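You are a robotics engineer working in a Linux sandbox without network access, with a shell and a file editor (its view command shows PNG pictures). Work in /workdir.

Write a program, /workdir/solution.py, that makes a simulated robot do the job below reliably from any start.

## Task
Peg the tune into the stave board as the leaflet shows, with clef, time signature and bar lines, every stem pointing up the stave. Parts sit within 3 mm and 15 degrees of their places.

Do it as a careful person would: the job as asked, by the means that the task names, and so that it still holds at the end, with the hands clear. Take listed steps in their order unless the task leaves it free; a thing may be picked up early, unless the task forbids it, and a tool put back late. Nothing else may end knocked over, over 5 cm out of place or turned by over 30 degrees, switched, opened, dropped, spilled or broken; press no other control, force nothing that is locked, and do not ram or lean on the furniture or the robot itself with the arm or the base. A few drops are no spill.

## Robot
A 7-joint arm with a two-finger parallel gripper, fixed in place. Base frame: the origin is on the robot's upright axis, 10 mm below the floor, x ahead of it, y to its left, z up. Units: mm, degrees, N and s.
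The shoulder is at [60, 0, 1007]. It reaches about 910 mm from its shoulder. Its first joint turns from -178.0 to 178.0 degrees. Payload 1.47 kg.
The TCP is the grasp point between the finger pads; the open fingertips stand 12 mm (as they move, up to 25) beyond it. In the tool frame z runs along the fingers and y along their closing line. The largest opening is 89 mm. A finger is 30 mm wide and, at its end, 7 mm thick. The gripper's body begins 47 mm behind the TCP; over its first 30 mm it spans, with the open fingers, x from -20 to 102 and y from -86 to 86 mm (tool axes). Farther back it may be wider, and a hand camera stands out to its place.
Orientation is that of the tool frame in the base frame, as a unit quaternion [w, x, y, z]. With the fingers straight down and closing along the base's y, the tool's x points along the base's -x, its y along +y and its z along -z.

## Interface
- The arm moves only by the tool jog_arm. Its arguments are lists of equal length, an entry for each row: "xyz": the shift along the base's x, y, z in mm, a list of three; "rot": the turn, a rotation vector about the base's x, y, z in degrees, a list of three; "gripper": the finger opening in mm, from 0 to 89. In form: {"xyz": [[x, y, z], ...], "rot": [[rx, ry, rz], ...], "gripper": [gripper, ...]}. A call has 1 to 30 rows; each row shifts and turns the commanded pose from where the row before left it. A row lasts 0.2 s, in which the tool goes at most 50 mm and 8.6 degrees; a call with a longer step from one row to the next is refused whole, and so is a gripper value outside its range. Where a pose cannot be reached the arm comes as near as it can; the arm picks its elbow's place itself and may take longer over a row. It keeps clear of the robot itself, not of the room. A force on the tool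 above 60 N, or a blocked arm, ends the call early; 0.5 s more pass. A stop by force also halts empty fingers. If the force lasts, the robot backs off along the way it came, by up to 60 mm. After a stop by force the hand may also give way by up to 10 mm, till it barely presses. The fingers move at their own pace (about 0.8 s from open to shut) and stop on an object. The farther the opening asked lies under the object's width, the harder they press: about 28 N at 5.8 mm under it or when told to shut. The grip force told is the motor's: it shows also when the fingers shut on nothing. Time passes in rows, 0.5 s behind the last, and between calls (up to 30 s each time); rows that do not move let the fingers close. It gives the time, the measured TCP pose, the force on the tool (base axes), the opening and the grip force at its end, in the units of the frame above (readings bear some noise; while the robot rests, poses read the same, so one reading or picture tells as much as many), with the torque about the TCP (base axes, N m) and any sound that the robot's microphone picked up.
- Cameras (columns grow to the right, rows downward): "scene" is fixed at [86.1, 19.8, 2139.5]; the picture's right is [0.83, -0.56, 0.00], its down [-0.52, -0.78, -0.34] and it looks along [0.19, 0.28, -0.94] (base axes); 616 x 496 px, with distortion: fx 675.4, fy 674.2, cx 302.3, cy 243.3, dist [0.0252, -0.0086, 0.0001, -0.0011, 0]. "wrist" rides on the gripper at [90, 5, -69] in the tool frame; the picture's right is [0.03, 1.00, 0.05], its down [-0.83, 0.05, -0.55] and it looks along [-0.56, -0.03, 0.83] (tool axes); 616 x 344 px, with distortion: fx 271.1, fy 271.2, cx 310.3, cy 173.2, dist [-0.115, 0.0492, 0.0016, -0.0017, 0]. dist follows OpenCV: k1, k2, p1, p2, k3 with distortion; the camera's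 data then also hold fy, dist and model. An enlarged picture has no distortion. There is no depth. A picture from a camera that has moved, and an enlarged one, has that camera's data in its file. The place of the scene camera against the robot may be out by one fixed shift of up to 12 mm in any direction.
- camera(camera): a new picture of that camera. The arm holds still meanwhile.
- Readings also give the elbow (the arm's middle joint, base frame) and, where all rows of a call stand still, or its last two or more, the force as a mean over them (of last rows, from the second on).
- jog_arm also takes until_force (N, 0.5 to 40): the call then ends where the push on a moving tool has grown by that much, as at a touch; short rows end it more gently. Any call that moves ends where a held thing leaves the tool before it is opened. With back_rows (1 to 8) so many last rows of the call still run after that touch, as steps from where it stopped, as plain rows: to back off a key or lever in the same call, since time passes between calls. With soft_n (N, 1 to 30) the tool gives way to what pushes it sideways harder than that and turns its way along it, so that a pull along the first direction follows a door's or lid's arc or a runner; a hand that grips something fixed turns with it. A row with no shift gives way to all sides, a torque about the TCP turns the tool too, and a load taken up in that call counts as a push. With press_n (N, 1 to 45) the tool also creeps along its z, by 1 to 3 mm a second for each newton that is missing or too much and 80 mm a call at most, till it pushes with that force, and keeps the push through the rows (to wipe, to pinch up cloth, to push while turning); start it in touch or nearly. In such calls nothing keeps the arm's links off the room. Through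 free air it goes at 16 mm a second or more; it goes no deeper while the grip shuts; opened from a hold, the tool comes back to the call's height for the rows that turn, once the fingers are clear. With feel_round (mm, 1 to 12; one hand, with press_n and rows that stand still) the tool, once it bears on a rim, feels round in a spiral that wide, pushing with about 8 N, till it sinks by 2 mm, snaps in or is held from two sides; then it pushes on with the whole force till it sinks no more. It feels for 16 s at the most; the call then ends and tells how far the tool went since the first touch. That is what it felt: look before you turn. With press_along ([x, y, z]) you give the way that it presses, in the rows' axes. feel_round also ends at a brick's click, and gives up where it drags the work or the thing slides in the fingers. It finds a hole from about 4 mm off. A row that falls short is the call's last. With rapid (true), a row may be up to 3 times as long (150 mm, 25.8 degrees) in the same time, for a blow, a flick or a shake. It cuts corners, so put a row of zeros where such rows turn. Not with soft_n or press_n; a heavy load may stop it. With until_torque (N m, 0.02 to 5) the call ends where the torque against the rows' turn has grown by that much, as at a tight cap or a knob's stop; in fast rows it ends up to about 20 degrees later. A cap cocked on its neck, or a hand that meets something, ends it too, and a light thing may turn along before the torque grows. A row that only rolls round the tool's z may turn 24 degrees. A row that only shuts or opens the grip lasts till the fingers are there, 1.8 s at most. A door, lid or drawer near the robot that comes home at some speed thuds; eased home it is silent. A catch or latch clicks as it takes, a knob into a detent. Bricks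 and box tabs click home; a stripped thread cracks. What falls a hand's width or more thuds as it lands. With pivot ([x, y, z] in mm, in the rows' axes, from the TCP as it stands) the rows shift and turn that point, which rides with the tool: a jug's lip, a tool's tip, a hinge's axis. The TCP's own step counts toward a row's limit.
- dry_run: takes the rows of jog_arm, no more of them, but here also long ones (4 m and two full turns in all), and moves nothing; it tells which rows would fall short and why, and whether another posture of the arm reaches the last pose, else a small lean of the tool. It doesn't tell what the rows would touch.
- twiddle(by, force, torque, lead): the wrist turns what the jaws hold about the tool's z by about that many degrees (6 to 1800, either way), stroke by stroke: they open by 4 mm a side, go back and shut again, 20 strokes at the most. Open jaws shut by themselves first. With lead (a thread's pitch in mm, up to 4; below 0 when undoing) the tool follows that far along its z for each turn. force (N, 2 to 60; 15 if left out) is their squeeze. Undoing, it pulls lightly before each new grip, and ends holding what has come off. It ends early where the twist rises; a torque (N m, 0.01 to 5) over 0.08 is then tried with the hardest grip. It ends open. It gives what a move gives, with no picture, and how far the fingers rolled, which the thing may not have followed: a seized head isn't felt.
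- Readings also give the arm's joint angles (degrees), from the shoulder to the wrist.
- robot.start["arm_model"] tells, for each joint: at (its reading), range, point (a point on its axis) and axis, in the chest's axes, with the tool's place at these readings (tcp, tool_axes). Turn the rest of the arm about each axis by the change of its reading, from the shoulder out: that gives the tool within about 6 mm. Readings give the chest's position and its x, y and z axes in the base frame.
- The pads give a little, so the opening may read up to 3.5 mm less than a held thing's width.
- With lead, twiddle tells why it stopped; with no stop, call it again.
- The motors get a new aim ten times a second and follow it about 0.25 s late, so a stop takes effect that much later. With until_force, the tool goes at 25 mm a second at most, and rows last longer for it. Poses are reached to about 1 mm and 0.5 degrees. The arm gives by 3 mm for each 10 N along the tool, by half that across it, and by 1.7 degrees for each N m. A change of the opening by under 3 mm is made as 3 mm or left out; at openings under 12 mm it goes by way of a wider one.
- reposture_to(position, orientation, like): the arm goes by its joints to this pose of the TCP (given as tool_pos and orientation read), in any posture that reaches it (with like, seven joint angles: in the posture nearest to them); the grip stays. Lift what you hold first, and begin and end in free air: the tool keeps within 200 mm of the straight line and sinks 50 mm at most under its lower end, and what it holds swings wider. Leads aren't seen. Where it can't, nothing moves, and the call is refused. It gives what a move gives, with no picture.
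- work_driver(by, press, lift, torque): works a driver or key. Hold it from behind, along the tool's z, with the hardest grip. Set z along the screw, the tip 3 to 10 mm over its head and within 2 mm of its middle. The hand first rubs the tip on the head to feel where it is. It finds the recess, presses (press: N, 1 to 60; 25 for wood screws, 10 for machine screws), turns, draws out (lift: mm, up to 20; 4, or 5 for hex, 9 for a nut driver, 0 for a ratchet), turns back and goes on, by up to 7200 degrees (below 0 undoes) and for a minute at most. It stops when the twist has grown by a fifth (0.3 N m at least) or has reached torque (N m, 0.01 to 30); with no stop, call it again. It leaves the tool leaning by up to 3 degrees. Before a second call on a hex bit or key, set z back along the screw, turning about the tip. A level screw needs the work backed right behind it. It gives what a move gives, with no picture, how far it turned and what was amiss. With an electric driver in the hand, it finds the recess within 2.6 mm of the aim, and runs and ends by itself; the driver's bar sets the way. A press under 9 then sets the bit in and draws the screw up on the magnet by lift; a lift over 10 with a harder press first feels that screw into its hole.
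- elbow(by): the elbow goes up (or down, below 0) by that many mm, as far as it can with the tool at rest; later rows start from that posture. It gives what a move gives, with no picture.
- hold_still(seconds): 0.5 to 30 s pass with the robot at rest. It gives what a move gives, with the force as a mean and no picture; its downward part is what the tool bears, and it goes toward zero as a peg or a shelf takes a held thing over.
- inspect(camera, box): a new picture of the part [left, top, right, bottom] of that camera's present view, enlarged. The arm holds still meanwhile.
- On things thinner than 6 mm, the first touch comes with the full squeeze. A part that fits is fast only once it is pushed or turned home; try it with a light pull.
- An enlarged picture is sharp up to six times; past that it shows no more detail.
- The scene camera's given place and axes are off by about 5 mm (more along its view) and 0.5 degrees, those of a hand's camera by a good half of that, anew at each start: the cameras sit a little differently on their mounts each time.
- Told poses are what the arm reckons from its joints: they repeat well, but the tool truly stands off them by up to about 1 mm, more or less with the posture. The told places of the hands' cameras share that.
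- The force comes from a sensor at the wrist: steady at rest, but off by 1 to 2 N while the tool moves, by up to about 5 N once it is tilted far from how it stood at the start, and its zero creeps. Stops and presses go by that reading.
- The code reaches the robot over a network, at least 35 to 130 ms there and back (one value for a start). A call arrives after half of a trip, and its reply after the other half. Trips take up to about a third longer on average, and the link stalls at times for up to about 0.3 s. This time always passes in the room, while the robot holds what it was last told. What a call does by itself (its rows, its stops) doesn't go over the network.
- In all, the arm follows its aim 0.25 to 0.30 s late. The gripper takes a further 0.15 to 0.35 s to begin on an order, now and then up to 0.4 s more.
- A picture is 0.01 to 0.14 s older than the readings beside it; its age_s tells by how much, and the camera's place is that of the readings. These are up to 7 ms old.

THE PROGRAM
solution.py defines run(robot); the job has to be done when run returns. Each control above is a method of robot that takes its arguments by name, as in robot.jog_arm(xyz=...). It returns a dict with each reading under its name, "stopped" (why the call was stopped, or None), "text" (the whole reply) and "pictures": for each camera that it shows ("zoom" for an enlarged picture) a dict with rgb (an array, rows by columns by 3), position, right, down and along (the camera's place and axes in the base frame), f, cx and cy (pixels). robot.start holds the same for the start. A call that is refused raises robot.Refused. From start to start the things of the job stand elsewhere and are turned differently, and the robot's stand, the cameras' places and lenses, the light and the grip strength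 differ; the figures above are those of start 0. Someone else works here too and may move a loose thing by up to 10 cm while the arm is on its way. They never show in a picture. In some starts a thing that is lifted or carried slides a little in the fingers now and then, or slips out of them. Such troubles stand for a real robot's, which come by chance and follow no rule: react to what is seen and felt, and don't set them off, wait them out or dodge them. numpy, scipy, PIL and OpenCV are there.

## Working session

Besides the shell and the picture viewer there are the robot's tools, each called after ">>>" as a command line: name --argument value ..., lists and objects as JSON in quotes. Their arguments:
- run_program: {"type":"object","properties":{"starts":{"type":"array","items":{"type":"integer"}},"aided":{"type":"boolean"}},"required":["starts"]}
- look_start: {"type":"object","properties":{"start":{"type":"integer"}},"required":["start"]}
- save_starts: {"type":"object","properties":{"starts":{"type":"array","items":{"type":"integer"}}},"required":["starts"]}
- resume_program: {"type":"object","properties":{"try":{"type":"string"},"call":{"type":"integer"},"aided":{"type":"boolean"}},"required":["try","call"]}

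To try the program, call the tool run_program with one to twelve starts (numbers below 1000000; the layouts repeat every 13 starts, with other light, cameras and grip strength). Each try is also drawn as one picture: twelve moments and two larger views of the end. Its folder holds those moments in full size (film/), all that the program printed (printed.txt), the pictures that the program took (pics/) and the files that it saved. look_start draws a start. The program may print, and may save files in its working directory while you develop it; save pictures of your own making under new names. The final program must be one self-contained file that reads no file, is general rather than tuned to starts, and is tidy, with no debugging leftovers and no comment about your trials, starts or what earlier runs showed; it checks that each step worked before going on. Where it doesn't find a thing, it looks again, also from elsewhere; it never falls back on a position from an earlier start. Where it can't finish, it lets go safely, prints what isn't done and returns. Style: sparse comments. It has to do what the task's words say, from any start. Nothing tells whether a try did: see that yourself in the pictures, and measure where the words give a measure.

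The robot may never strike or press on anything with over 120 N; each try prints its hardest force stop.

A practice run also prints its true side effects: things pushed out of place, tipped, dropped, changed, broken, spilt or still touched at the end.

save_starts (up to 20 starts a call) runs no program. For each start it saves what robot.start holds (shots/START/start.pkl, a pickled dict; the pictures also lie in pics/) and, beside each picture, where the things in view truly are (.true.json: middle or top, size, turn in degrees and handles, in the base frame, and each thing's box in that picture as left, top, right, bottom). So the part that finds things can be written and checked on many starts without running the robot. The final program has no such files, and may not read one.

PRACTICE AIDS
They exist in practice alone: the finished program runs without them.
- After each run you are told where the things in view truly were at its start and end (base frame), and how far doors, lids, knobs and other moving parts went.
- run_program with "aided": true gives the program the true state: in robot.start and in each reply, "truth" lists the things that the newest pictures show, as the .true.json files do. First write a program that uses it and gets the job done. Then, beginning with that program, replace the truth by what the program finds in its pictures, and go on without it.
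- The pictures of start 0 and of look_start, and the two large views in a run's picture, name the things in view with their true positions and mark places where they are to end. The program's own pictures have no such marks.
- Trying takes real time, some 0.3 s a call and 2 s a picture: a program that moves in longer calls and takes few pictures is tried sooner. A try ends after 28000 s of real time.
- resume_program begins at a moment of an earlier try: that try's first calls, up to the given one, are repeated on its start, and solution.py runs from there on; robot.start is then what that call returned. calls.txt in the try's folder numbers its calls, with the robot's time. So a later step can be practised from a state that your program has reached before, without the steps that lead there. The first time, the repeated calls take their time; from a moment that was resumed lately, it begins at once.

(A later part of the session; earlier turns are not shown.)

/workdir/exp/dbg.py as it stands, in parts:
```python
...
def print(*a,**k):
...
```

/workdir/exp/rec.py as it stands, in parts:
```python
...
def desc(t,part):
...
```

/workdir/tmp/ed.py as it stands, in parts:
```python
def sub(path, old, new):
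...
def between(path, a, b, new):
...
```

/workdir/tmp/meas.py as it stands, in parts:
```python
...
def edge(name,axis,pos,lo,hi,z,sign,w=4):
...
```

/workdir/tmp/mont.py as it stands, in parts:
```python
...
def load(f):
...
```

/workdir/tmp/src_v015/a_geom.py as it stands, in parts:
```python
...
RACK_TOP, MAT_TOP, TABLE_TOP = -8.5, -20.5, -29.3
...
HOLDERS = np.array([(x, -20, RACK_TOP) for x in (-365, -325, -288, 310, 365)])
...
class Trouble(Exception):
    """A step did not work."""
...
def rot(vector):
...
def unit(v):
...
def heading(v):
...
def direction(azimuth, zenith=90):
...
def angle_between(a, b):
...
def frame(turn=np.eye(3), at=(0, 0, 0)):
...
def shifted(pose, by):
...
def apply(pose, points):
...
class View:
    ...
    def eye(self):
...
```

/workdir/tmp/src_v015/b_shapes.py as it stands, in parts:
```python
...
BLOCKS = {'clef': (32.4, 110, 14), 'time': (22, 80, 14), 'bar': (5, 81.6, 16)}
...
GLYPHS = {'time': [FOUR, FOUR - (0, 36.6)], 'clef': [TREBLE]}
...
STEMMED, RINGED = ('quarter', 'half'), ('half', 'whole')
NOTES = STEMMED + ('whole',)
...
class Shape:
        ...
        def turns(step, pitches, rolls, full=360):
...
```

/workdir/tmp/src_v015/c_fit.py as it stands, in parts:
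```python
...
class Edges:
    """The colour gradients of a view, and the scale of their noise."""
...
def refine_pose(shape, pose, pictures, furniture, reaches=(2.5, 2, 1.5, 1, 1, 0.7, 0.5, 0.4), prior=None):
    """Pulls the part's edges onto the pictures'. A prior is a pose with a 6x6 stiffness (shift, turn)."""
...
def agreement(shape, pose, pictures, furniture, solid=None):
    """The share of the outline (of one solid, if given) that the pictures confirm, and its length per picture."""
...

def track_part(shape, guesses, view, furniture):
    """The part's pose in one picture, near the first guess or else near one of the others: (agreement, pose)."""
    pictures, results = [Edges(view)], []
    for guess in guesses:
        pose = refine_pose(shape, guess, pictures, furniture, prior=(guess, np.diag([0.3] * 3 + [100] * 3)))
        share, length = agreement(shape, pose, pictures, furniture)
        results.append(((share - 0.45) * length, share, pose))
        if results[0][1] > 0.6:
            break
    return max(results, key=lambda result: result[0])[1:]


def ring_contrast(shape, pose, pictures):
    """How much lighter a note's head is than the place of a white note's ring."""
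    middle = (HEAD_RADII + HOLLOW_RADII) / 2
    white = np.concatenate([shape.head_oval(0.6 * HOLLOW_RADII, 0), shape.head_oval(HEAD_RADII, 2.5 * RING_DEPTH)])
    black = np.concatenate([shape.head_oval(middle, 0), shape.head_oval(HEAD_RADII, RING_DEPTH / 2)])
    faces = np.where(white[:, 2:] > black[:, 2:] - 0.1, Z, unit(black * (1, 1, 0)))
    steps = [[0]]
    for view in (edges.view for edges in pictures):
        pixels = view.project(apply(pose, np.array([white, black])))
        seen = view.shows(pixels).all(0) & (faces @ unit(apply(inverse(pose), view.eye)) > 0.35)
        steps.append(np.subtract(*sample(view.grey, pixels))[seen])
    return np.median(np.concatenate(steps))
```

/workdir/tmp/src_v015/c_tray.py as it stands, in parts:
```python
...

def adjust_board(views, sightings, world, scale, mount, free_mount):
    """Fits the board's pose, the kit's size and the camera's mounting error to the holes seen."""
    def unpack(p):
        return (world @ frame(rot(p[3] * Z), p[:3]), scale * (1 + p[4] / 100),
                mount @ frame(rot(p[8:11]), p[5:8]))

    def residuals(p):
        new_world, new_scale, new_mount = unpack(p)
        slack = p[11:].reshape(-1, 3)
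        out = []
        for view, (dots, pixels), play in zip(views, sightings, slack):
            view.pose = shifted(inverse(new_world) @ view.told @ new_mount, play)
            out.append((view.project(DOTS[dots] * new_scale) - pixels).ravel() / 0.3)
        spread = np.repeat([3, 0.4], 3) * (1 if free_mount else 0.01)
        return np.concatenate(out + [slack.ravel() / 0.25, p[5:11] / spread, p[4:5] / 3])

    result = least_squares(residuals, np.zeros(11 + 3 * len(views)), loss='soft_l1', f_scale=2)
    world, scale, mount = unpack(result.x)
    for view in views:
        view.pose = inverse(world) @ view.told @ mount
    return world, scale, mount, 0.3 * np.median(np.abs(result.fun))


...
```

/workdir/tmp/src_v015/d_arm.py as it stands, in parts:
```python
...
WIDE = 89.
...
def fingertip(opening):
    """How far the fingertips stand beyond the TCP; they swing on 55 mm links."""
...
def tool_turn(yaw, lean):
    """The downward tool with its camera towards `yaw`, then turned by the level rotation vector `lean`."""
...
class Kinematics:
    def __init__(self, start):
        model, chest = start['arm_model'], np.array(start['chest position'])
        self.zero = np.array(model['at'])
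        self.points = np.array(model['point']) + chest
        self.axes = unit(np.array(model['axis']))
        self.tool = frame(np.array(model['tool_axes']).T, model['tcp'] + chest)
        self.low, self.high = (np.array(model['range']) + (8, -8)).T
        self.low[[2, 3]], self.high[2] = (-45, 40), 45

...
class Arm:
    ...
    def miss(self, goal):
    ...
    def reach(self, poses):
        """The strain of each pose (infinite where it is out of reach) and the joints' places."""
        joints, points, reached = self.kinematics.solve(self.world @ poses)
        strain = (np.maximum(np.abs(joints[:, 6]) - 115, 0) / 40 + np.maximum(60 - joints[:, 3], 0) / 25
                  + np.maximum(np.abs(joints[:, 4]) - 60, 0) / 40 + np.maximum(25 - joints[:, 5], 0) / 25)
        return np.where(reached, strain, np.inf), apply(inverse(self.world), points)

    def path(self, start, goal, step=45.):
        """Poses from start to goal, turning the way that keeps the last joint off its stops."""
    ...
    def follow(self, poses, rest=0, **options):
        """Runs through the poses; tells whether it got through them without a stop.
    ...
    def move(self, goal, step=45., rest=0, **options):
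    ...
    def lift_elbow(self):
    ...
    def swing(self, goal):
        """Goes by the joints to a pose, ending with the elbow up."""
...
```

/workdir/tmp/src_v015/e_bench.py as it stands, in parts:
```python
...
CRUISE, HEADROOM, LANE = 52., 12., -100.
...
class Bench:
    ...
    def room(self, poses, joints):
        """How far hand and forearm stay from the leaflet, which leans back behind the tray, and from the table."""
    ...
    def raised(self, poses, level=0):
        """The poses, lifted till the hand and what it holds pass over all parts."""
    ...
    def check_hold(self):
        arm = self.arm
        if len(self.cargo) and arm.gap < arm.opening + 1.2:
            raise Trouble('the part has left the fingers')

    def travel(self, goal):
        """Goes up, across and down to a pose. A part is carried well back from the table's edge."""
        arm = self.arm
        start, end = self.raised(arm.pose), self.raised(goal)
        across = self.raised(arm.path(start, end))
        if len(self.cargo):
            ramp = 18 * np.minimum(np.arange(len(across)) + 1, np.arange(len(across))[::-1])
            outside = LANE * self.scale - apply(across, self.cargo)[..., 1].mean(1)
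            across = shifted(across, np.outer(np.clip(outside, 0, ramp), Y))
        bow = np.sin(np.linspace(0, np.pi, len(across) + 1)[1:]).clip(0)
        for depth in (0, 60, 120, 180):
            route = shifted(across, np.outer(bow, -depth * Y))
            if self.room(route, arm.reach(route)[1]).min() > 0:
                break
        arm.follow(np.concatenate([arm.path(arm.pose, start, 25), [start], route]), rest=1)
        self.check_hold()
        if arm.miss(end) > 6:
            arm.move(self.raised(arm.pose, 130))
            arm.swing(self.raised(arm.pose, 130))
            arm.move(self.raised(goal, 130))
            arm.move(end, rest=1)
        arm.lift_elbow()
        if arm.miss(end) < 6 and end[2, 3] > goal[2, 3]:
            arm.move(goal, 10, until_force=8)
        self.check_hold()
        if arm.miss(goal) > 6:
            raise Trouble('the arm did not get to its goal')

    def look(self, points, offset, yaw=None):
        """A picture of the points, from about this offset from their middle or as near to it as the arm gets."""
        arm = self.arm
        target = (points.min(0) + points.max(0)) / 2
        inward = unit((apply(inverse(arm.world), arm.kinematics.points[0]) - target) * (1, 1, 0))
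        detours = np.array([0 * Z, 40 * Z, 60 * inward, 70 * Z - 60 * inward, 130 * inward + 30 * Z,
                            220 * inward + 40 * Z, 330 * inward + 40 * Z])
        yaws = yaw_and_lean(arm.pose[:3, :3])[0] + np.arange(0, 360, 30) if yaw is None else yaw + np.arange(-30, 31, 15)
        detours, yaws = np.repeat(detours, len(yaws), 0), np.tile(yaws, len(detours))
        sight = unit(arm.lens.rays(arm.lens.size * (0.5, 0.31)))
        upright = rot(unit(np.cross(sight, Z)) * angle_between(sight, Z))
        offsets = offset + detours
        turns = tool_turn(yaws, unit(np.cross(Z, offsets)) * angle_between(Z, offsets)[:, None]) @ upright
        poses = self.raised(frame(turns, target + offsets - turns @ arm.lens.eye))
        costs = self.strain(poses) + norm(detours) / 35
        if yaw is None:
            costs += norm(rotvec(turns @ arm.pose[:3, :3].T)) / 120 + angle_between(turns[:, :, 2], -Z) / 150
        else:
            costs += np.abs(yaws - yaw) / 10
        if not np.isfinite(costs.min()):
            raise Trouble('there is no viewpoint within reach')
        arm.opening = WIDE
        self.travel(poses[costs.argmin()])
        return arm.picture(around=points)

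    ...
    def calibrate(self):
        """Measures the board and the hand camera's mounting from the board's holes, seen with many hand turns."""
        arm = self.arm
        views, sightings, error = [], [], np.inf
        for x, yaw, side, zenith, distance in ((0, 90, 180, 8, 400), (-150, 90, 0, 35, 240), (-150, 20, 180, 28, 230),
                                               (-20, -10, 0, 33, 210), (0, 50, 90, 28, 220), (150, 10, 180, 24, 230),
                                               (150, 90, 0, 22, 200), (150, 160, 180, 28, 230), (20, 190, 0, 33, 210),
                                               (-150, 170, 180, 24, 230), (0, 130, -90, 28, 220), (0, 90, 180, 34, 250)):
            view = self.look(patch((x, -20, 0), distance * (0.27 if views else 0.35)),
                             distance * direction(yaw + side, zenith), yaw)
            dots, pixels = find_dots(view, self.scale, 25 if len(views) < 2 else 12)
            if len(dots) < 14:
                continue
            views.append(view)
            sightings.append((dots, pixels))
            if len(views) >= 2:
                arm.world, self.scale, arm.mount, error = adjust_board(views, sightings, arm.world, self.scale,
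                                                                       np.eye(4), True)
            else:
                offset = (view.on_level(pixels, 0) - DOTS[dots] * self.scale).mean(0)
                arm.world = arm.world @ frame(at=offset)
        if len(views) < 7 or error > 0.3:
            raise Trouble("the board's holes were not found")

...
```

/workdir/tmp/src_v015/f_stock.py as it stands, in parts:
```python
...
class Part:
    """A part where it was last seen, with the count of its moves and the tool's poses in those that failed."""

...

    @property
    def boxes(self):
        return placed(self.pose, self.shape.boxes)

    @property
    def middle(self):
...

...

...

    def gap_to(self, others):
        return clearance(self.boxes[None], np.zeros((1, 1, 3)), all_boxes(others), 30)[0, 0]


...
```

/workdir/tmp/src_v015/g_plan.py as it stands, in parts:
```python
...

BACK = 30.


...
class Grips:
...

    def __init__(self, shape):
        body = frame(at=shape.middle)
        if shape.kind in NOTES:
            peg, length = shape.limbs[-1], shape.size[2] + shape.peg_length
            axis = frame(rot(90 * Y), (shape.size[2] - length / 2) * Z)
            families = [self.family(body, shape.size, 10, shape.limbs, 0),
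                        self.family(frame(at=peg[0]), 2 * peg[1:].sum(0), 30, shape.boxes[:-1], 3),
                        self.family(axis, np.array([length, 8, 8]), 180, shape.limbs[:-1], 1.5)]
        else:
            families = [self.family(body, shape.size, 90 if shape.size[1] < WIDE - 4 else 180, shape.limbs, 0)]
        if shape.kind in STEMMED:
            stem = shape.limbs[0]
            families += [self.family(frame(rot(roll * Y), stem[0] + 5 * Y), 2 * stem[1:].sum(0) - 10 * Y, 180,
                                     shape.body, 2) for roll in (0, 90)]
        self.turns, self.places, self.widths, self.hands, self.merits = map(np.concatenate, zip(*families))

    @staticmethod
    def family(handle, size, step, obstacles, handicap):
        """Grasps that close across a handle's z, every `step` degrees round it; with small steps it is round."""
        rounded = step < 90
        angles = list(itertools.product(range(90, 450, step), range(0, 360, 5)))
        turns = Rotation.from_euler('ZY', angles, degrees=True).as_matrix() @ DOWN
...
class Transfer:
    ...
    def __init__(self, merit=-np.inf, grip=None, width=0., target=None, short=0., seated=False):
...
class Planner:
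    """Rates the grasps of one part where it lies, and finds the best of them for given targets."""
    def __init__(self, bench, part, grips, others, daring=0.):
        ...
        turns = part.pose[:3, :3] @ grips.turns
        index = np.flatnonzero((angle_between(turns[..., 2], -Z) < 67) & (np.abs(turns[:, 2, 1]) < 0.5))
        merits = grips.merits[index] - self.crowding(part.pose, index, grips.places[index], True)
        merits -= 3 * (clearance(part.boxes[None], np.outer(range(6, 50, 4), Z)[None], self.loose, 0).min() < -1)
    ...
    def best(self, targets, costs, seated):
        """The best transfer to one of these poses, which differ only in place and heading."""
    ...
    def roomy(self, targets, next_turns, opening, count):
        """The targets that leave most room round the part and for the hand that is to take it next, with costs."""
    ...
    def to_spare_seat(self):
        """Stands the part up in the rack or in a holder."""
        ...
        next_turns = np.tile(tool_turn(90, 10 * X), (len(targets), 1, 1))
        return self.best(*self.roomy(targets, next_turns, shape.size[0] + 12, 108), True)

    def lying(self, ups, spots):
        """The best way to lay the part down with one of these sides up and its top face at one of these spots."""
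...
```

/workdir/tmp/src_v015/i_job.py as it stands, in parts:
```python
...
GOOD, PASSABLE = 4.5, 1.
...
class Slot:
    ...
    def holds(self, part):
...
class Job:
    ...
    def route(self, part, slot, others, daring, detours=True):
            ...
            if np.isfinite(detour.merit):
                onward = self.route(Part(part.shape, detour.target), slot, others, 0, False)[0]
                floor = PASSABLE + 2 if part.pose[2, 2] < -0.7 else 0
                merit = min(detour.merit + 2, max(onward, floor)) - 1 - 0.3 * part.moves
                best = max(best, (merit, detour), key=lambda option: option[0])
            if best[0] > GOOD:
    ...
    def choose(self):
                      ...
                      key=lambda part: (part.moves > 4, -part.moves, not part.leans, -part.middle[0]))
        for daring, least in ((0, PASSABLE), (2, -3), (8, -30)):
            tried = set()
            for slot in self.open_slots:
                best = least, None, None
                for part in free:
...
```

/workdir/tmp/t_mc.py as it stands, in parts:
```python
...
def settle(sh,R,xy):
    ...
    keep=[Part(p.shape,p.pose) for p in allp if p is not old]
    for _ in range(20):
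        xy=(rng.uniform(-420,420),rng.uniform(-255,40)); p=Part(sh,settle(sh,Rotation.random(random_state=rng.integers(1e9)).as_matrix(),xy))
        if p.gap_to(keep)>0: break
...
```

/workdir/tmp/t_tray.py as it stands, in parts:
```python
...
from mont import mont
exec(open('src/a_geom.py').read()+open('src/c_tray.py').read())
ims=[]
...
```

```bash
cd /workdir && grep -h -i "left the\|leaves" runs/01[345]*/log.txt | grep jog | cut -c1-260; cat > tmp/t_x.py <<'E'
import pickle,glob,json,numpy as np
F=[]
for f in sorted(glob.glob('runs/01[45]*/calls.pkl')):
    v=[]
    for n,name,kw,text in pickle.load(open(f,'rb')):
        if name!='jog_arm': continue
        d=dict(l.split(': ',1) for l in text.split('\n') if ': ' in l)
        if float(d['finger_gap'])>kw['gripper'][-1]+1.2: v.append((float(d['finger_force']),n,float(d['finger_gap']),round(kw['gripper'][-1],1)))
    v.sort(); print(f.split('/')[1],v[:4],np.median([a[0] for a in v]))
E
python3 tmp/t_x.py
```

```text
   #345 jog_ 684.5  [-281.47 -182.81   80.59] F [-0.1  0.3  0.3] gap 18.5 0.0 [78, 29, 15, 101, -13, 55, -39]  stopped in row 16: the held thing left the tool; the commanded pose is now the measured one
   #386 jog_ 757.4  [ 334.   -171.78   87.89] F [0.1 0.1 0.5] gap 0.0 0.2 [32, 20, -10, 112, -7, 55, -113]  stopped in row 30: the held thing left the tool; the commanded pose is now the measured one
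   #546 jog_ 1077.8  [  38.31 -139.12   86.99] F [-0.1 -0.1 -0.3] gap 7.3 0.1 [28, 17, 28, 120, -14, 54, -44]  stopped in row 7: the held thing left the tool; the commanded pose is now the measured one
   #609 jog_ 1169.8  [-121.03 -134.61   79.9 ] F [ 0.7  0.1 -0.4] gap 0.0 20.8 [15, 0, 4, 144, 1, 36, 60]  stopped in row 10: the held thing left the tool; the commanded pose is now the measured one
   #712 jog_ 1429.3 {'until_force': 25} [-305.27 -239.55   18.91] F [-0.1 -0.1 -0.7] gap 20.1 0.1 [78, 26, 16, 125, -40, 20, 58]  stopped in row 5: the held thing left the tool; the commanded pose is now the measured one
   #382 jog_ 731.9  [-259.9   -20.16   68.68] F [ 0.2 -0.4  0.3] gap 0.0 22.6 [-92, -52, 151, 77, 21, 44, 20]  stopped in row 5: the held thing left the tool; the commanded pose is now the measured one
   #706 jog_ 1516.0  [-239.89    3.03   67.58] F [ 0.4 -0.1  0.3] gap 26.4 0.0 [61, 58, 8, 56, -11, 62, 30]  stopped in row 17: the held thing left the tool; the commanded pose is now the measured one
014_start0 [(16.3, 350, 14.8, 8.6), (16.6, 319, 14.8, 8.6), (16.6, 323, 14.8, 8.6), (16.7, 322, 14.8, 8.6)] 27.7
014_start1 [(15.0, 537, 14.4, 8.4), (15.3, 352, 14.4, 8.4), (15.3, 533, 14.4, 8.4), (15.4, 347, 14.4, 8.4)] 17.4
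014_start10 [(12.7, 523, 13.9, 7.6), (12.8, 517, 13.9, 7.6), (12.8, 522, 13.9, 7.6), (13.1, 519, 13.9, 7.6)] 20.6
014_start12 [(14.6, 242, 15.4, 8.9), (14.7, 236, 15.4, 8.9), (14.7, 240, 15.4, 8.9), (14.9, 241, 15.4, 8.9)] 16.55
014_start3 [(16.3, 791, 14.4, 8.2), (16.4, 784, 14.4, 8.2), (16.5, 790, 14.4, 8.2), (16.7, 579, 14.0, 7.8)] 27.5
014_start6 [(16.5, 284, 15.2, 9.0), (16.8, 283, 15.2, 9.0), (16.9, 286, 15.2, 9.0), (17.1, 288, 15.2, 9.0)] 27.5
014_start9 [(15.5, 564, 29.7, 24.0), (15.7, 567, 29.7, 24.0), (15.8, 266, 14.0, 7.5), (15.8, 565, 29.7, 24.0)] 17.5
015_start10 [(0.0, 569, 22.1, 20.7), (0.0, 572, 22.1, 20.7), (0.1, 568, 22.1, 20.7), (0.1, 571, 22.1, 20.7)] 20.7
015_start17 [(16.9, 232, 15.2, 8.7), (17.0, 228, 15.2, 8.7), (17.0, 244, 15.2, 9.2), (17.1, 245, 15.2, 9.2)] 24.6
015_start2 [(16.3, 416, 14.9, 8.4), (16.5, 417, 14.9, 8.4), (16.5, 418, 14.9, 8.4), (16.6, 415, 14.9, 8.4)] 21.6
015_start45 [(15.0, 439, 14.8, 8.6), (15.1, 342, 15.1, 9.0), (15.3, 343, 15.1, 9.0), (15.4, 436, 14.8, 8.6)] 16.6
015_start7 [(12.8, 289, 14.3, 8.2), (12.8, 291, 14.3, 8.2), (12.9, 761, 15.5, 9.5), (13.0, 286, 14.3, 8.2)] 21.6
015_start8 [(15.5, 596, 15.5, 9.7), (15.8, 549, 15.5, 9.7), (15.8, 592, 15.5, 9.7), (15.9, 544, 15.5, 9.7)] 19.3
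```

```bash
cd /workdir && cat > tmp/e.py <<'E'
exec(open('/workdir/tmp/ed.py').read())
sub('src/d_arm.py',"self.low[[2, 3]], self.high[2] = (-45, 40), 45","self.low[1:4], self.high[2] = (-35, -45, 40), 45")
sub('src/d_arm.py',"""        strain = (np.maximum(np.abs(joints[:, 6]) - 115, 0) / 40 + np.maximum(60 - joints[:, 3], 0) / 25
                  + np.maximum(np.abs(joints[:, 4]) - 60, 0) / 40 + np.maximum(25 - joints[:, 5], 0) / 25)
""","""        strain = np.maximum([(-22 - joints[:, 1]) / 12, (60 - joints[:, 3]) / 25, (np.abs(joints[:, 4]) - 60) / 40,
                             (25 - joints[:, 5]) / 25, (np.abs(joints[:, 6]) - 115) / 40], 0).sum(0)
""")
sub('src/e_bench.py',"if len(self.cargo) and arm.gap < arm.opening + 1.2:","if len(self.cargo) and (arm.gap < arm.opening + 1.2 or arm.state['finger_force'] < 3):")
between('src/e_bench.py',"    def travel(self, goal):","    def look(",'''    def crossing(self, start, end):
        """A way between raised poses, clear of the leaflet and the robot. Parts stay back from the table's edge."""
        across = self.raised(self.arm.path(start, end))
        if len(self.cargo):
            ramp = 18 * np.minimum(np.arange(len(across)) + 1, np.arange(len(across))[::-1])
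            outside = LANE * self.scale - apply(across, self.cargo)[..., 1].mean(1)
            across = shifted(across, np.outer(np.clip(outside, 0, ramp), Y))
        bow, options = np.sin(np.linspace(0, np.pi, len(across) + 1)[1:]), []
        for depth in (0, -60, 60, -120, 120, -180):
            route = shifted(across, np.outer(bow, depth * Y))
            strain, joints = self.arm.reach(route)
            options.append((100 * (self.room(route, joints) < 0).sum() + np.isinf(strain[:-1]).sum(), route))
            if options[-1][0] == 0:
                break
        return min(options, key=lambda option: option[0])[1]

    def travel(self, goal):
        """Goes up, across and down to a pose."""
        arm = self.arm
        start, end = self.raised(arm.pose), self.raised(goal)
        arm.follow(np.concatenate([arm.path(arm.pose, start, 25), [start], self.crossing(start, end)]), rest=1)
        self.check_hold()
        if arm.miss(end) > 6:
            high = self.raised(arm.pose, 130)
            free = shifted(high, (LANE - high[1, 3]) * Y)
            arm.follow(np.array([high, free]))
            arm.swing(free)
            arm.follow(self.crossing(arm.pose, self.raised(goal, 130)))
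            arm.move(end, rest=1)
        arm.lift_elbow()
        if arm.miss(end) < 6 and end[2, 3] > goal[2, 3]:
            arm.move(goal, 10, until_force=8)
        self.check_hold()
        if arm.miss(goal) > 6:
            raise Trouble('the arm did not get to its goal')

''')
sub('src/e_bench.py',"""        detours = np.array([0 * Z, 40 * Z, 60 * inward, 70 * Z - 60 * inward, 130 * inward + 30 * Z,
                            220 * inward + 40 * Z, 330 * inward + 40 * Z])
""","""        detours = np.array([(0, 0), (0, 40), (60, 0), (-50, 0), (-60, 70), (-110, 0), (130, 30), (220, 40),
                            (330, 40)]) @ (inward, Z)
""")
between('src/c_fit.py',"def track_part(","def ring_contrast",'''def track_part(shape, guesses, view, furniture):
    """The part's pose in one picture, near the first guess or else near one of the others: (agreement, pose)."""
    pictures, results = [Edges(view)], []
    for guess in guesses:
        pose = refine_pose(shape, guess, pictures, furniture, prior=(guess, np.diag([0.3] * 3 + [100] * 3)))
        share, length = agreement(shape, pose, pictures, furniture)
        results.append(((share - 0.45) * length, share - 0.04 * bool(results), pose))
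        if results[0][1] > 0.48:
            break
    return max(results, key=lambda result: result[0])[1:]


''')
sub('src/c_tray.py',"def adjust_board(views, sightings, world, scale, mount, free_mount):","def adjust_board(views, sightings, world, scale):")
sub('src/c_tray.py',"""        return (world @ frame(rot(p[3] * Z), p[:3]), scale * (1 + p[4] / 100),
                mount @ frame(rot(p[8:11]), p[5:8]))
""","""        return world @ frame(rot(p[3] * Z), p[:3]), scale * (1 + p[4] / 100), frame(rot(p[8:11]), p[5:8])
""")
sub('src/c_tray.py',"""        spread = np.repeat([3, 0.4], 3) * (1 if free_mount else 0.01)
        return np.concatenate(out + [slack.ravel() / 0.25, p[5:11] / spread, p[4:5] / 3])
""","""        return np.concatenate(out + [slack.ravel() / 0.25, p[5:11] / np.repeat([3, 0.4], 3), p[4:5] / 3])
""")
sub('src/e_bench.py',"""adjust_board(views, sightings, arm.world, self.scale,
                                                                       np.eye(4), True)""","adjust_board(views, sightings, arm.world, self.scale)")
E
python3 tmp/e.py && sh mk.sh
```

```text
lint ok
```

```bash
cd /workdir && cat > tmp/e.py <<'E'
exec(open('/workdir/tmp/ed.py').read())
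between('src/g_plan.py',"    def __init__(self, shape):\n        body = frame(at=shape.middle)","    @staticmethod",'''    def __init__(self, shape):
        size, body, flank = shape.size, frame(at=shape.middle), frame(rot(90 * Y), shape.middle)
        if shape.kind in NOTES:
            axis = shifted(flank, -shape.peg_length / 2 * Z)
            families = [self.family(body, size, 10, shape.limbs, 0),
                        self.family(axis, np.array([size[2] + shape.peg_length, 8, 8]), 180, shape.limbs[:-1], 1.5)]
        else:
            families = [self.family(body, size, 90 if size[1] < WIDE - 4 else 180, shape.limbs, 0),
                        self.family(flank, size[::-1], 180, shape.limbs, 0)]
            families += [self.family(shifted(body, end * (size[1] / 2 - 8) * Y), size - (size[1] - 16) * Y, 180,
                                     shape.limbs, 4) for end in (-1, 1)]
        for index in range(-len(shape.pegs), 0):
            peg, rest = shape.boxes[index], np.delete(shape.boxes, index, 0)
            families.append(self.family(frame(at=peg[0]), 2 * peg[1:].sum(0), 30, rest, 3))
        if shape.kind in STEMMED:
            stem = shape.limbs[0]
            families += [self.family(frame(rot(roll * Y), stem[0] + 5 * Y), 2 * stem[1:].sum(0) - 10 * Y, 180,
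                                     shape.body, 2) for roll in (0, 90)]
        self.turns, self.places, self.widths, self.hands, self.merits = map(np.concatenate, zip(*families))

''')
sub('src/g_plan.py',"""        index = np.flatnonzero((angle_between(turns[..., 2], -Z) < 67) & (np.abs(turns[:, 2, 1]) < 0.5))
""","""        level = np.abs(turns[:, 2, 1]) < (0.5 if part.shape.kind in NOTES else 0.8)
        index = np.flatnonzero(level & (angle_between(turns[..., 2], -Z) < 67))
""")
between('src/g_plan.py',"    def lying(self, ups, spots):",None,'''    def lying(self, up, spots, cost=0):
        """The best way to lay the part on the rack with this side up and its top face at one of these spots."""
        shape = self.part.shape
        side = unit(np.cross(up, Z) + 1e-6 * Y)
        turn = np.array([np.cross(side, up), side, up])
        vertices = shape.vertices @ turn.T
        foot = (vertices[:, 0].max(), (vertices[:, 1].min() + vertices[:, 1].max()) / 2, vertices[:, 2].min())
        places = np.array([frame(rot(yaw * Z), np.array([x, y, RACK_TOP]) * shape.scale) for x, y, yaw in spots])
        facing = places[:, :3, 0]
        next_turns = tool_turn(heading(-facing), 55 * np.cross(Z, facing))
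        opening = 34 if shape.kind in NOTES else WIDE
        targets, costs = self.roomy(places @ frame(turn, -np.array(foot)), next_turns, opening, 20)
        return self.best(targets, costs + cost, False)

    def on_side(self, zeniths, spots):
        """The best way to lay a note on its side, where it should roll as little as may be."""
        if self.part.shape.kind in STEMMED:
            costs = {180: 0, 145: 1.4, 110: 2.8, -17: 6.5}
        else:
            costs = {110: 0, 290: 0, 70: 1.6, 150: 1.6, 250: 1.6, 330: 1.6}
        return max((self.lying(direction(azimuth, zenith), spots, cost) for azimuth, cost in costs.items()
                    for zenith in zeniths), key=lambda transfer: transfer.merit)

    def to_rack_top(self):
        """Ways to lay the part on the rack, at whose edges a slanting hand can reach well round it."""
        kind, up = self.part.shape.kind, self.part.pose[2, :3]
        across = [(x, -170, yaw) for x in range(-279, 280, 62) for yaw in (0, 180)]
        if kind in BLOCKS:
            for zenith in (CLEF_LEAN, 90) if kind == 'clef' else (90,):
                yield from (self.lying(direction(azimuth, zenith), across) for azimuth in (0, 180))
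        elif up[2] < -0.7:
            yield self.on_side((95, 112), across)
        else:
            side = 1 if self.part.middle[0] > 0 else -1
            yield from (self.on_side([90], [(355 * end, -170, 90 - 90 * end)]) for end in (side, -side))
            yield self.on_side([90], [(x, -210, -90) for x in range(-295, 296, 59)])
        yield self.lying(up, [(x, -170, yaw) for x in range(-217, 218, 62) for yaw in range(0, 360, 45)], 4)
''')
sub('src/g_plan.py',"BACK = 30.\n","BACK, CLEF_LEAN = 30., 36.\n")
sub('src/i_job.py',"""                floor = PASSABLE + 2 if part.pose[2, 2] < -0.7 else 0
                merit = min(detour.merit + 2, max(onward, floor)) - 1 - 0.3 * part.moves
""","""                rights_it = part.pose[2, 2] < -0.5 < detour.target[2, 2]
                merit = min(detour.merit + 2, max(onward, (PASSABLE + 2) * rights_it)) - 1 - 0.3 * part.moves
""")
E
python3 tmp/e.py && sh mk.sh && (python3 tmp/t_mc.py 015_start2 1 24 bar,clef > tmp/o1.txt 2>&1 & timeout 500 python3 tmp/t_state.py 015_start7 900;  timeout 300 python3 tmp/t_mc.py 015_start8 2 10 time; wait; cat tmp/o1.txt)
```

```text
lint ok
015_start7 0 4 w0 L 7.1 | w1 L 10.4 | w2 S 7.2 | w3 B 10.2
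ok time(-200,-167,4) t52 u-0 ydir-122 B6.3
ok time(122,-88,-2) t138 u-13 ydir-23 L7.7 B5.3
ok time(-50,-197,3) t14 u121 ydir117 B9.3
ok time(-332,-51,2) t89 u0 ydir19 L10.8 B6.0
ok time(-94,-103,-7) t50 u-180 ydir-157 S5.2 B9.8
ok time(391,26,-11) t51 u171 ydir125 B5.6
ok time(104,-138,4) t51 u180 ydir-54 B6.7
ok time(-189,-238,-12) t93 u-172 ydir-25 L10.4 S5.6 B9.8
ok time(-67,-130,2) t25 u152 ydir-77 B9.3
ok time(335,-31,14) t122 u-135 ydir177 L2.2 S5.8 B9.8
ok bar(379,-213,-18) t92 u-0 ydir-118 L5.8 B1.1
ok clef(-84,-245,-9) t29 u-165 ydir-8 S8.1 B3.7
ok bar(-294,-117,-10) t95 u-169 ydir110 L6.0 L6.5 B0.3
ok clef(381,-59,43) t75 u-89 ydir162 S8.7 B3.7
FAIL bar(-186,-248,-15) t171 u124 ydir47 L6.0 L6.5 L6.4 L6.4 L6.5 L6.5 L6.5 L6.5 L6.5 L6.5 L6.5 L6.5
FAIL clef(201,-187,7) t90 u-0 ydir-72 L8.6 S6.0 L6.6 S10.5 L6.6 S10.5 L6.6 S10.5 L6.6 S10.5 L6.6 S10.5
ok bar(-67,-147,-6) t91 u-0 ydir164 L5.9 L6.5 B0.3
ok clef(-95,-251,-8) t26 u161 ydir132 S9.2 B3.7
ok bar(-388,-99,-13) t127 u16 ydir40 L2.2 B1.0
FAIL clef(-325,-192,-1) t180 u172 ydir114 L0.4 L8.4 S6.1 L6.6 S6.0 L6.6 S6.0 L6.6 S6.0 L6.6 S6.0 S7.1
ok bar(39,-183,-6) t91 u-180 ydir-47 L5.9 L6.5 B0.4
FAIL clef(-262,-232,-8) t11 u-130 ydir-51 S10.0 L7.2 S6.1 L6.6 S6.1 L6.6 S6.0 L6.6 S6.1 L6.6 S6.0 S7.1
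ok bar(238,31,2) t90 u179 ydir173 L5.9 B1.1
ok clef(245,-206,7) t64 u167 ydir144 L6.6 S6.1 B3.7
ok bar(341,18,-9) t66 u2 ydir-84 L3.1 B1.1
FAIL clef(-313,7,7) t92 u0 ydir-97 L8.4 S6.0 L6.3 S6.0 L6.6 S6.1 L6.6 S6.0 L6.6 S6.0 L6.6 S6.0
ok bar(-36,-230,-16) t109 u-12 ydir-145 L2.3 L6.5 B0.5
ok clef(402,-207,-8) t27 u-162 ydir37 S10.0 B3.7
ok bar(75,-151,-6) t91 u0 ydir166 L5.9 L6.5 B0.5
FAIL clef(-144,-232,-9) t166 u-112 ydir-110 L6.2 L-0.2 L8.7 S6.0 L6.6 S6.0 L6.6 S6.0 L6.6 S6.0 L6.6 S6.0
ok bar(393,22,-7) t8 u-84 ydir63 B7.9
FAIL clef(5,-197,3) t12 u-96 ydir-126 S10.0 L7.5 S6.1 L6.6 S10.5 L6.6 S10.5 L6.6 S10.5 L6.6 S10.5 L6.6
ok bar(-43,-177,-6) t90 u-1 ydir-70 L6.0 L6.5 B0.4
FAIL clef(-379,-93,-8) t9 u69 ydir-48 S9.7 L7.2 S6.0 L6.6 S6.0 L6.6 S6.0 L6.6 S6.0 L6.6 S6.1 S7.1
```

```bash
cd /workdir && cat > tmp/t_x.py <<'E'
import sys; sys.argv=['x','015_start2','1','0','bar']
exec(open('/workdir/tmp/t_mc.py').read())
sh=j.stock.shapes['bar']; G=j.grips['bar']
for k,slot in enumerate(j.slots):
  if slot.kind!='bar': continue
  for crowd in (0,1):
    others=[p for p in allp if not slot.holds(p) and (crowd or p.middle[0]>slot.poses[0,0,3])]
    for roll in (90,-90):
      for x in (-200,100):
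        p=Part(sh,settle(sh,rot(roll*Y),(x,-170*sh.scale))); t0=time.time()
        pl=Planner(j.bench,p,G,others); t=pl.best(slot.poses,np.zeros(2),True); s=pl.to_spare_seat()
        print(k,crowd,roll,x,'pick %.1f'%pl.merits.max(),desc(t,p),t.grip is not None and apply(t.grip,fingertip(t.width)*Z),'|',desc(s,p),'%.1fs'%(time.time()-t0))
E
python3 tmp/t_x.py
```

```text
1 0 90 -200 pick 6.9 m1.0 w80.5 phi-90 -26>65 sh0.0 x188,4 [ 5.12 -0.   17.09] | m0.7 w80.5 phi-90 -26>65 sh0.0 x-283,-19 0.2s
1 0 90 100 pick 6.9 m1.0 w80.5 phi-90 -26>65 sh0.0 x188,4 [ 5.12 -0.   17.09] | m1.1 w80.5 phi90 61>-29 sh1.7 x305,-19 0.2s
1 0 -90 -200 pick 6.9 m1.0 w80.5 phi90 -26>65 sh0.0 x188,4 [-5.12  0.   17.09] | m1.2 w80.5 phi-90 61>-29 sh1.7 x-283,-19 0.2s
1 0 -90 100 pick 6.9 m1.0 w80.5 phi90 -26>65 sh0.0 x188,4 [-5.12  0.   17.09] | m0.9 w80.5 phi-90 61>-29 sh1.7 x305,-19 0.2s
1 1 90 -200 pick 6.9 m0.2 w80.5 phi-90 -31>59 sh1.4 x188,4 [ 3.   -0.   13.08] | m0.6 w80.5 phi-90 -26>65 sh0.0 x-359,-19 0.3s
1 1 90 100 pick 6.9 m0.3 w80.5 phi-90 -31>59 sh1.4 x188,4 [ 3.   -0.   13.08] | m0.6 w80.5 phi-90 -26>65 sh0.0 x359,-19 0.3s
1 1 -90 -200 pick 6.9 m0.4 w80.5 phi90 -31>59 sh0.0 x188,4 [-4.5   0.   15.68] | m0.6 w80.5 phi90 -26>65 sh0.0 x-359,-19 0.3s
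1 1 -90 100 pick 6.9 m0.4 w80.5 phi90 -31>59 sh3.4 x188,4 [-3.55  0.   11.04] | m0.6 w80.5 phi90 -26>65 sh0.0 x359,-19 0.3s
6 0 90 -200 pick 6.9 m1.2 w80.5 phi-90 -26>65 sh0.0 x38,4 [ 5.12 -0.   17.09] | m0.7 w80.5 phi-90 -26>65 sh0.0 x-283,-19 0.2s
6 0 90 100 pick 6.9 m1.2 w80.5 phi-90 -26>65 sh0.0 x38,4 [ 5.12 -0.   17.09] | m0.8 w80.5 phi90 61>-29 sh1.7 x-283,-19 0.3s
6 0 -90 -200 pick 6.9 m1.2 w80.5 phi90 -26>65 sh0.0 x38,4 [-5.12  0.   17.09] | m1.2 w80.5 phi-90 61>-29 sh1.7 x-283,-19 0.3s
6 0 -90 100 pick 6.9 m1.2 w80.5 phi90 -26>65 sh0.0 x38,4 [-5.12  0.   17.09] | m0.6 w80.5 phi-90 61>-29 sh1.7 x-283,-19 0.3s
6 1 90 -200 pick 6.9 m0.3 w80.5 phi-90 -31>59 sh1.4 x38,4 [ 3.   -0.   13.08] | m0.6 w80.5 phi-90 -26>65 sh0.0 x-359,-19 0.3s
6 1 90 100 pick 6.9 m0.5 w80.5 phi-90 -31>59 sh3.4 x38,4 [ 3.55 -0.   11.04] | m0.6 w80.5 phi-90 -26>65 sh0.0 x359,-19 0.3s
6 1 -90 -200 pick 6.9 m0.7 w80.5 phi90 -31>59 sh0.0 x38,4 [-4.5   0.   15.68] | m0.6 w80.5 phi90 -26>65 sh0.0 x-359,-19 0.3s
6 1 -90 100 pick 6.9 m0.4 w80.5 phi90 -31>59 sh1.4 x38,4 [-3.    0.   13.08] | m0.6 w80.5 phi90 -26>65 sh0.0 x359,-19 0.3s
9 0 90 -200 pick 6.9 m1.3 w80.5 phi-90 -26>65 sh0.0 x-47,4 [ 5.12 -0.   17.09] | m0.7 w80.5 phi-90 -26>65 sh0.0 x-283,-19 0.3s
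9 0 90 100 pick 6.9 m1.3 w80.5 phi-90 -26>65 sh0.0 x-47,4 [ 5.12 -0.   17.09] | m0.8 w80.5 phi90 61>-29 sh1.7 x-283,-19 0.3s
9 0 -90 -200 pick 6.9 m1.3 w80.5 phi90 -26>65 sh0.0 x-47,4 [-5.12  0.   17.09] | m1.2 w80.5 phi-90 61>-29 sh1.7 x-283,-19 0.3s
9 0 -90 100 pick 6.9 m1.3 w80.5 phi90 -26>65 sh0.0 x-47,4 [-5.12  0.   17.09] | m0.6 w80.5 phi-90 61>-29 sh1.7 x-283,-19 0.3s
9 1 90 -200 pick 6.9 m0.4 w80.5 phi-90 -31>59 sh1.4 x-47,4 [ 3.   -0.   13.08] | m0.6 w80.5 phi-90 -26>65 sh0.0 x-359,-19 0.3s
9 1 90 100 pick 6.9 m0.5 w80.5 phi-90 -31>59 sh1.4 x-47,4 [ 3.   -0.   13.08] | m0.6 w80.5 phi-90 -26>65 sh0.0 x359,-19 0.3s
9 1 -90 -200 pick 6.9 m0.9 w80.5 phi90 -31>59 sh0.0 x-47,4 [-4.5   0.   15.68] | m0.6 w80.5 phi90 -26>65 sh0.0 x-359,-19 0.3s
9 1 -90 100 pick 6.9 m0.5 w80.5 phi90 -31>59 sh1.4 x-47,4 [-3.    0.   13.08] | m0.6 w80.5 phi90 -26>65 sh0.0 x359,-19 0.3s
```

```bash
cd /workdir && cat > tmp/t_x.py <<'E'
import sys; sys.argv=['x','015_start2','1','0','bar']
exec(open('/workdir/tmp/t_mc.py').read())
across = [(x, -170, yaw) for x in range(-279, 280, 62) for yaw in (0, 180)]
for kind in BLOCKS:
  sh=j.stock.shapes[kind]; G=j.grips[kind]
  others=[p for p in allp if p.shape.kind!=kind]
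  for yaw,xy in ((0,(0,-168)),(90,(0,-168)),(30,(450,-100)),(90,(100,-105))):
        p=Part(sh,settle(sh,rot(yaw*Z)@rot(180*Y),xy)); t0=time.time()
        pl=Planner(j.bench,p,G,others)
        print(kind,yaw,xy,'pick %.1f'%pl.merits.max(),*['%d: %s |'%(z,desc(max((pl.lying(direction(a,z),across) for a in (0,180)),key=lambda t:t.merit),p)) for z in (90,105,120)],'%.1fs'%(time.time()-t0))
E
python3 tmp/t_x.py
```

```text
clef 0 (0, -168) pick 10.4 90: m0.2 w5.5 phi-90 65>-24 sh0.0 x-16,-167 | 105: m2.3 w5.5 phi90 -45>29 sh0.0 x-257,-167 | 120: m3.4 w5.5 phi180 0>60 sh0.0 x-10,-167 | 2.1s
clef 90 (0, -168) pick 10.4 90: m-4.0 w5.5 phi120 65>-38 sh3.8 x-16,-167 | 105: m2.0 w5.5 phi-29 -39>59 sh0.0 x-13,-167 | 120: m3.4 w5.5 phi-29 0>-60 sh0.0 x-10,-167 | 2.1s
clef 30 (450, -100) pick 10.4 90: m-4.5 w5.5 phi-59 65>-38 sh3.8 x105,-167 | 105: m1.8 w5.5 phi29 -39>59 sh0.0 x257,-167 | 120: m3.0 w5.5 phi-149 14>-53 sh0.0 x255,-167 | 1.5s
clef 90 (100, -105) pick 5.1 90: m-4.8 w5.5 phi-120 65>-38 sh3.8 x77,-167 | 105: m2.0 w5.5 phi29 -39>59 sh0.0 x74,-167 | 120: m3.4 w5.5 phi-29 0>-60 sh0.0 x71,-167 | 2.1s
time 0 (0, -168) pick 10.3 90: m7.4 w78.9 phi-90 54>-35 sh0.1 x-16,-167 | 105: m8.1 w78.9 phi90 40>-34 sh0.0 x-14,-167 | 120: m8.7 w78.9 phi90 24>-35 sh0.0 x-13,-167 | 2.2s
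time 90 (0, -168) pick 10.3 90: m2.7 w78.9 phi-90 -24>65 sh1.9 x16,-167 | 105: m6.6 w78.9 phi-90 -14>59 sh1.3 x14,-167 | 120: m8.1 w78.9 phi-90 -14>45 sh0.0 x-13,-167 | 2.1s
time 30 (450, -100) pick 10.3 90: m1.2 w78.9 phi90 -24>65 sh1.9 x105,-167 | 105: m5.2 w78.9 phi-90 30>-45 sh2.4 x291,-167 | 120: m8.2 w78.9 phi-90 15>-45 sh0.0 x292,-167 | 1.6s
time 90 (100, -105) pick 10.3 90: m2.7 w78.9 phi-90 -24>65 sh1.9 x44,-167 | 105: m6.5 w78.9 phi-90 -14>59 sh1.3 x46,-167 | 120: m8.1 w78.9 phi-90 -14>45 sh0.0 x74,-167 | 2.1s
bar 0 (0, -168) pick 10.5 90: m1.0 w80.5 phi-90 -30>59 sh3.5 x14,-167 | 105: m2.8 w80.5 phi-90 54>-19 sh2.6 x-14,-167 | 120: m4.5 w80.5 phi-90 54>-4 sh0.9 x-15,-167 | 2.0s
bar 90 (0, -168) pick 10.5 90: m-3.0 w5.5 phi-90 -30>59 sh1.8 x14,-167 | 105: m1.3 w5.5 phi-90 -19>54 sh0.0 x-14,-167 | 120: m3.4 w5.5 phi180 -4>-60 sh4.9 x-15,-167 | 1.7s
bar 30 (450, -100) pick 10.5 90: m-4.3 w5.5 phi90 -30>59 sh1.8 x107,-167 | 105: m0.6 w5.5 phi-90 25>-49 sh0.0 x290,-167 | 120: m3.1 w5.5 phi29 -34>48 sh3.2 x260,-167 | 1.6s
bar 90 (100, -105) pick 10.5 90: m-4.0 w5.5 phi-90 -30>59 sh4.4 x75,-167 | 105: m1.3 w5.5 phi-90 -19>54 sh0.0 x75,-167 | 120: m3.4 w5.5 phi180 -4>-60 sh4.9 x76,-167 | 1.9s
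```

```bash
cd /workdir && cat > tmp/e.py <<'E'
exec(open('/workdir/tmp/ed.py').read())
sub('src/g_plan.py',"BACK, CLEF_LEAN = 30., 36.\n","BACK = 30.\nRESTING_TILTS = {'clef': (36, 90, 105), 'time': (90, 105), 'bar': (90, 125)}\n")
sub('src/g_plan.py',"""            for zenith in (CLEF_LEAN, 90) if kind == 'clef' else (90,):
                yield from (self.lying(direction(azimuth, zenith), across) for azimuth in (0, 180))
        elif up[2] < -0.7:""","""            for tilt, azimuth in itertools.product(RESTING_TILTS[kind], (0, 180)):
                yield self.lying(direction(azimuth, tilt), across)
        elif self.part.overturned:""")
sub('src/f_stock.py',"""    def gap_to(self, others):""","""    @property
    def overturned(self):
        return self.pose[2, 2] < -0.65

    def gap_to(self, others):""")
between('src/i_job.py',"                onward = self.route(Part(part.shape, detour.target)","                best = max(best, (merit, detour)","""                laid = Part(part.shape, detour.target)
                onward = max(self.route(laid, slot, others, 0, False)[0], 3 * (part.overturned and not laid.overturned))
                merit = min(detour.merit + 2, onward) - 1 - 0.3 * part.moves
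""")
sub('src/g_plan.py',"""        return self.best(*self.roomy(targets, next_turns, shape.size[0] + 12, 108), True)
""","""        targets, costs = self.roomy(targets, next_turns, shape.size[0] + 12, 108)
        return self.best(targets, costs + (1 - targets[:, 0, 0]) * (shape.kind in GLYPHS), True)
""")
sub('src/i_job.py',"""            for slot in self.open_slots:
                best = least, None, None""","""            for slot in slots:
                best = least, None, None""")
sub('src/i_job.py',"""        for daring, least in ((0, PASSABLE), (2, -3), (8, -30)):""","""        slots = self.open_slots
        if any(slot.kind == 'clef' for slot in slots):
            slots = [slot for slot in slots if slot.kind != 'time']
        for daring, least in ((0, PASSABLE), (2, -3), (8, -30)):""")
sub('tmp/t_mc.py',"    for _ in range(20):\n","    if kind=='clef': [p for p in keep if p.shape.kind=='time'][0].pose=frame(at=HOLDERS[0]*sh.scale)\n    for _ in range(20):\n")
E
python3 tmp/e.py && sh mk.sh && (timeout 550 python3 tmp/t_mc.py 015_start2 1 30 bar,clef > tmp/o1.txt 2>&1 & timeout 550 python3 tmp/t_mc.py 015_start8 2 30 bar,clef,bar,time; wait; cat tmp/o1.txt)
```

```text
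lint ok
ok bar(-0,-126,-7) t64 u5 ydir-169 L4.0 B0.1
ok clef(291,-148,5) t14 u-152 ydir51 B10.0 B9.8
ok bar(-98,-59,3) t91 u-0 ydir2 L5.3 B0.1
ok time(-403,-174,-16) t172 u84 ydir-10 L2.4 S5.3 B9.8
ok bar(-87,-174,-6) t90 u-179 ydir-118 L5.8 B0.3
ok clef(373,-254,-12) t90 u-180 ydir-158 L9.2 B4.6 B9.8
ok bar(-294,10,-6) t90 u0 ydir-136 L1.8 B0.1
ok time(-68,-187,-1) t180 u-31 ydir-76 L3.6 B5.3
ok bar(-97,-171,-6) t92 u180 ydir58 L5.6 B0.3
ok clef(-274,-173,6) t37 u-180 ydir-30 B4.5 B9.8
ok bar(14,-250,-16) t174 u-91 ydir-139 L5.0 B0.3
ok time(-189,-166,2) t91 u-0 ydir-128 L10.7 B5.8
ok bar(110,-210,-12) t93 u19 ydir100 L3.3 B0.1
ok clef(269,-27,10) t19 u-10 ydir48 B9.5 B9.8
ok bar(-290,-100,-17) t91 u-180 ydir170 L5.4 B0.2
ok time(217,-102,19) t90 u90 ydir94 L6.7 B5.2
ok bar(15,-66,7) t144 u-0 ydir-18 L1.6 B0.4
ok clef(-379,-251,-16) t157 u-180 ydir-27 L2.3 L9.2 B4.8 B9.8
ok bar(112,-110,-6) t75 u14 ydir-103 L5.0 B0.1
ok time(196,-248,-16) t171 u-38 ydir-40 L3.6 B5.3
ok bar(-65,-129,-6) t86 u179 ydir-12 L2.7 B0.1
ok clef(199,-163,6) t37 u180 ydir-10 L0.0 B5.1 B9.8
ok bar(258,-16,0) t89 u9 ydir170 L4.7 B0.3
ok time(-307,35,-4) t162 u-34 ydir148 L6.5 B6.0
ok bar(-379,-176,-18) t79 u9 ydir-52 L5.0 B0.1
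ok clef(-82,-109,2) t85 u174 ydir-18 L9.5 B4.8 B9.8
ok bar(300,-255,-25) t91 u0 ydir166 L5.7 B0.3
ok time(216,-139,2) t90 u0 ydir-169 L10.8 B5.8
ok bar(385,-119,-19) t98 u-8 ydir-49 L5.3 B0.2
ok clef(366,-117,-13) t180 u158 ydir162 L1.5 L9.2 B4.9 B9.8
ok bar(379,-213,-18) t92 u-0 ydir-118 L5.8 B1.1
ok clef(-84,-245,-9) t29 u-165 ydir-8 B7.7 B9.9
ok bar(-294,-117,-10) t95 u-169 ydir110 L6.0 L6.5 B0.3
ok clef(381,-59,43) t75 u-89 ydir162 B8.0 B9.9
ok bar(-186,-248,-15) t171 u124 ydir47 L5.2 B1.1
ok clef(189,-177,7) t90 u180 ydir35 L8.6 B6.0 B9.9
ok bar(1,-61,21) t141 u-131 ydir-31 L4.8 L6.5 B0.4
ok clef(114,-136,-2) t175 u-120 ydir56 L2.1 L8.7 B5.7 B9.9
ok bar(196,-181,-6) t91 u-0 ydir-115 L5.9 B1.0
ok clef(389,-223,-14) t168 u4 ydir56 L2.1 L8.4 B5.6 B9.9
ok bar(-411,-63,-22) t102 u3 ydir78 L3.2 B1.0
ok clef(258,22,14) t133 u18 ydir126 L7.1 B6.0 B9.9
ok bar(266,-196,-6) t92 u180 ydir7 L6.3 B1.0
ok clef(-308,-191,4) t9 u-97 ydir-149 B10.2 B9.9
ok bar(-303,-243,-20) t99 u-7 ydir-139 L5.4 B1.0
ok clef(263,-190,-1) t180 u154 ydir127 L1.5 L8.7 B6.1 B9.9
ok bar(349,-96,-18) t91 u0 ydir-3 L5.7 B1.0
ok clef(-80,-202,7) t91 u0 ydir159 L8.8 B5.9 B9.9
ok bar(-222,-70,2) t92 u-0 ydir-157 L4.1 B1.0
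FAIL clef(-205,0,15) t37 u-180 ydir-124
ok bar(277,-132,-7) t84 u-166 ydir65 L4.3 B1.1
ok clef(384,-207,-10) t168 u-113 ydir-32 L2.1 L8.4 B5.7 B9.9
ok bar(175,-164,-6) t91 u0 ydir-152 L5.9 B1.2
ok clef(-81,-197,2) t23 u149 ydir43 B8.5 B9.9
ok bar(136,-175,-6) t91 u-0 ydir155 L5.9 L6.5 B0.4
ok clef(-143,-132,6) t28 u7 ydir-154 B7.8 B9.9
ok bar(-345,-149,-6) t88 u16 ydir-15 L3.7 L6.5 B1.1
ok clef(357,-119,-0) t16 u-158 ydir29 B10.1 B9.9
ok bar(-260,-183,-6) t92 u-0 ydir-133 L5.7 B1.1
ok clef(-279,-210,-5) t162 u-68 ydir-66 L2.4 L8.4 B6.1 B9.9
```

```bash
cd /workdir && cat > tmp/t_x.py <<'E'
import sys; sys.argv=['x','015_start2','1','0','bar']
exec(open('/workdir/tmp/t_mc.py').read())
f=open('tmp/mcfail.pkl','rb'); L=[]
try:
    while 1: L.append(pickle.load(f))
except EOFError: pass
run,kind,p0,old=L[-1]; sh=j.stock.shapes[kind]; p=Part(sh,p0)
others=[q for q in allp if q.shape.kind not in(kind,'time')]
print(p.gap_to(others))
for d in (0,2,8):
    pl=Planner(j.bench,p,j.grips[kind],others,d); print(d,len(pl.index),pl.merits.max(initial=-99))
    print(j.route(p,j.slots[-2],others,d)[0])
E
python3 tmp/t_x.py
```

```text
12.428501
0 50 -99.0
-inf
2 50 -99.0
-inf
8 50 -99.0
-inf
```

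```bash
cd /workdir && sed -i 's/if part.shape.kind in NOTES else 0.8)/if part.shape.kind in NOTES else 0.88)/' src/g_plan.py && python3 tmp/t_x.py && sed -i "s/xy=(rng.uniform(-420,420),rng.uniform(-255,40));/xy=(rng.uniform(-420,420),rng.uniform(-255,40)) if len(sys.argv)<6 else (rng.uniform(-400,400),rng.uniform(-110,40));/" tmp/t_mc.py && (timeout 550 python3 tmp/t_mc.py 014_start0 1 36 bar,clef,clef,time far > tmp/o1.txt 2>&1 & timeout 550 python3 tmp/t_mc.py 015_start2 5 36 bar,clef,clef,time far; wait; cat tmp/o1.txt) > tmp/o2.txt; grep -c ^ok tmp/o2.txt; grep -E "FAIL|[BSL]-" tmp/o2.txt
```

```text
12.428501
0 50 -99.0
-inf
2 50 -99.0
-inf
8 80 2.588072402594075
2.5667524703045577
70
ok bar(361,-89,-17) t92 u0 ydir-148 L4.1 B-0.1
ok bar(-285,-93,-11) t94 u-171 ydir-51 L6.9 B-0.1
FAIL clef(-231,-48,14) t23 u13 ydir15
FAIL clef(-360,-92,0) t81 u-9 ydir-136
ok bar(263,-29,-0) t100 u-6 ydir-62 L4.8 B-0.1
ok bar(-388,-30,-19) t70 u-179 ydir95 B-5.1
ok bar(385,-84,-12) t171 u-174 ydir86 L4.7 B-0.2
```

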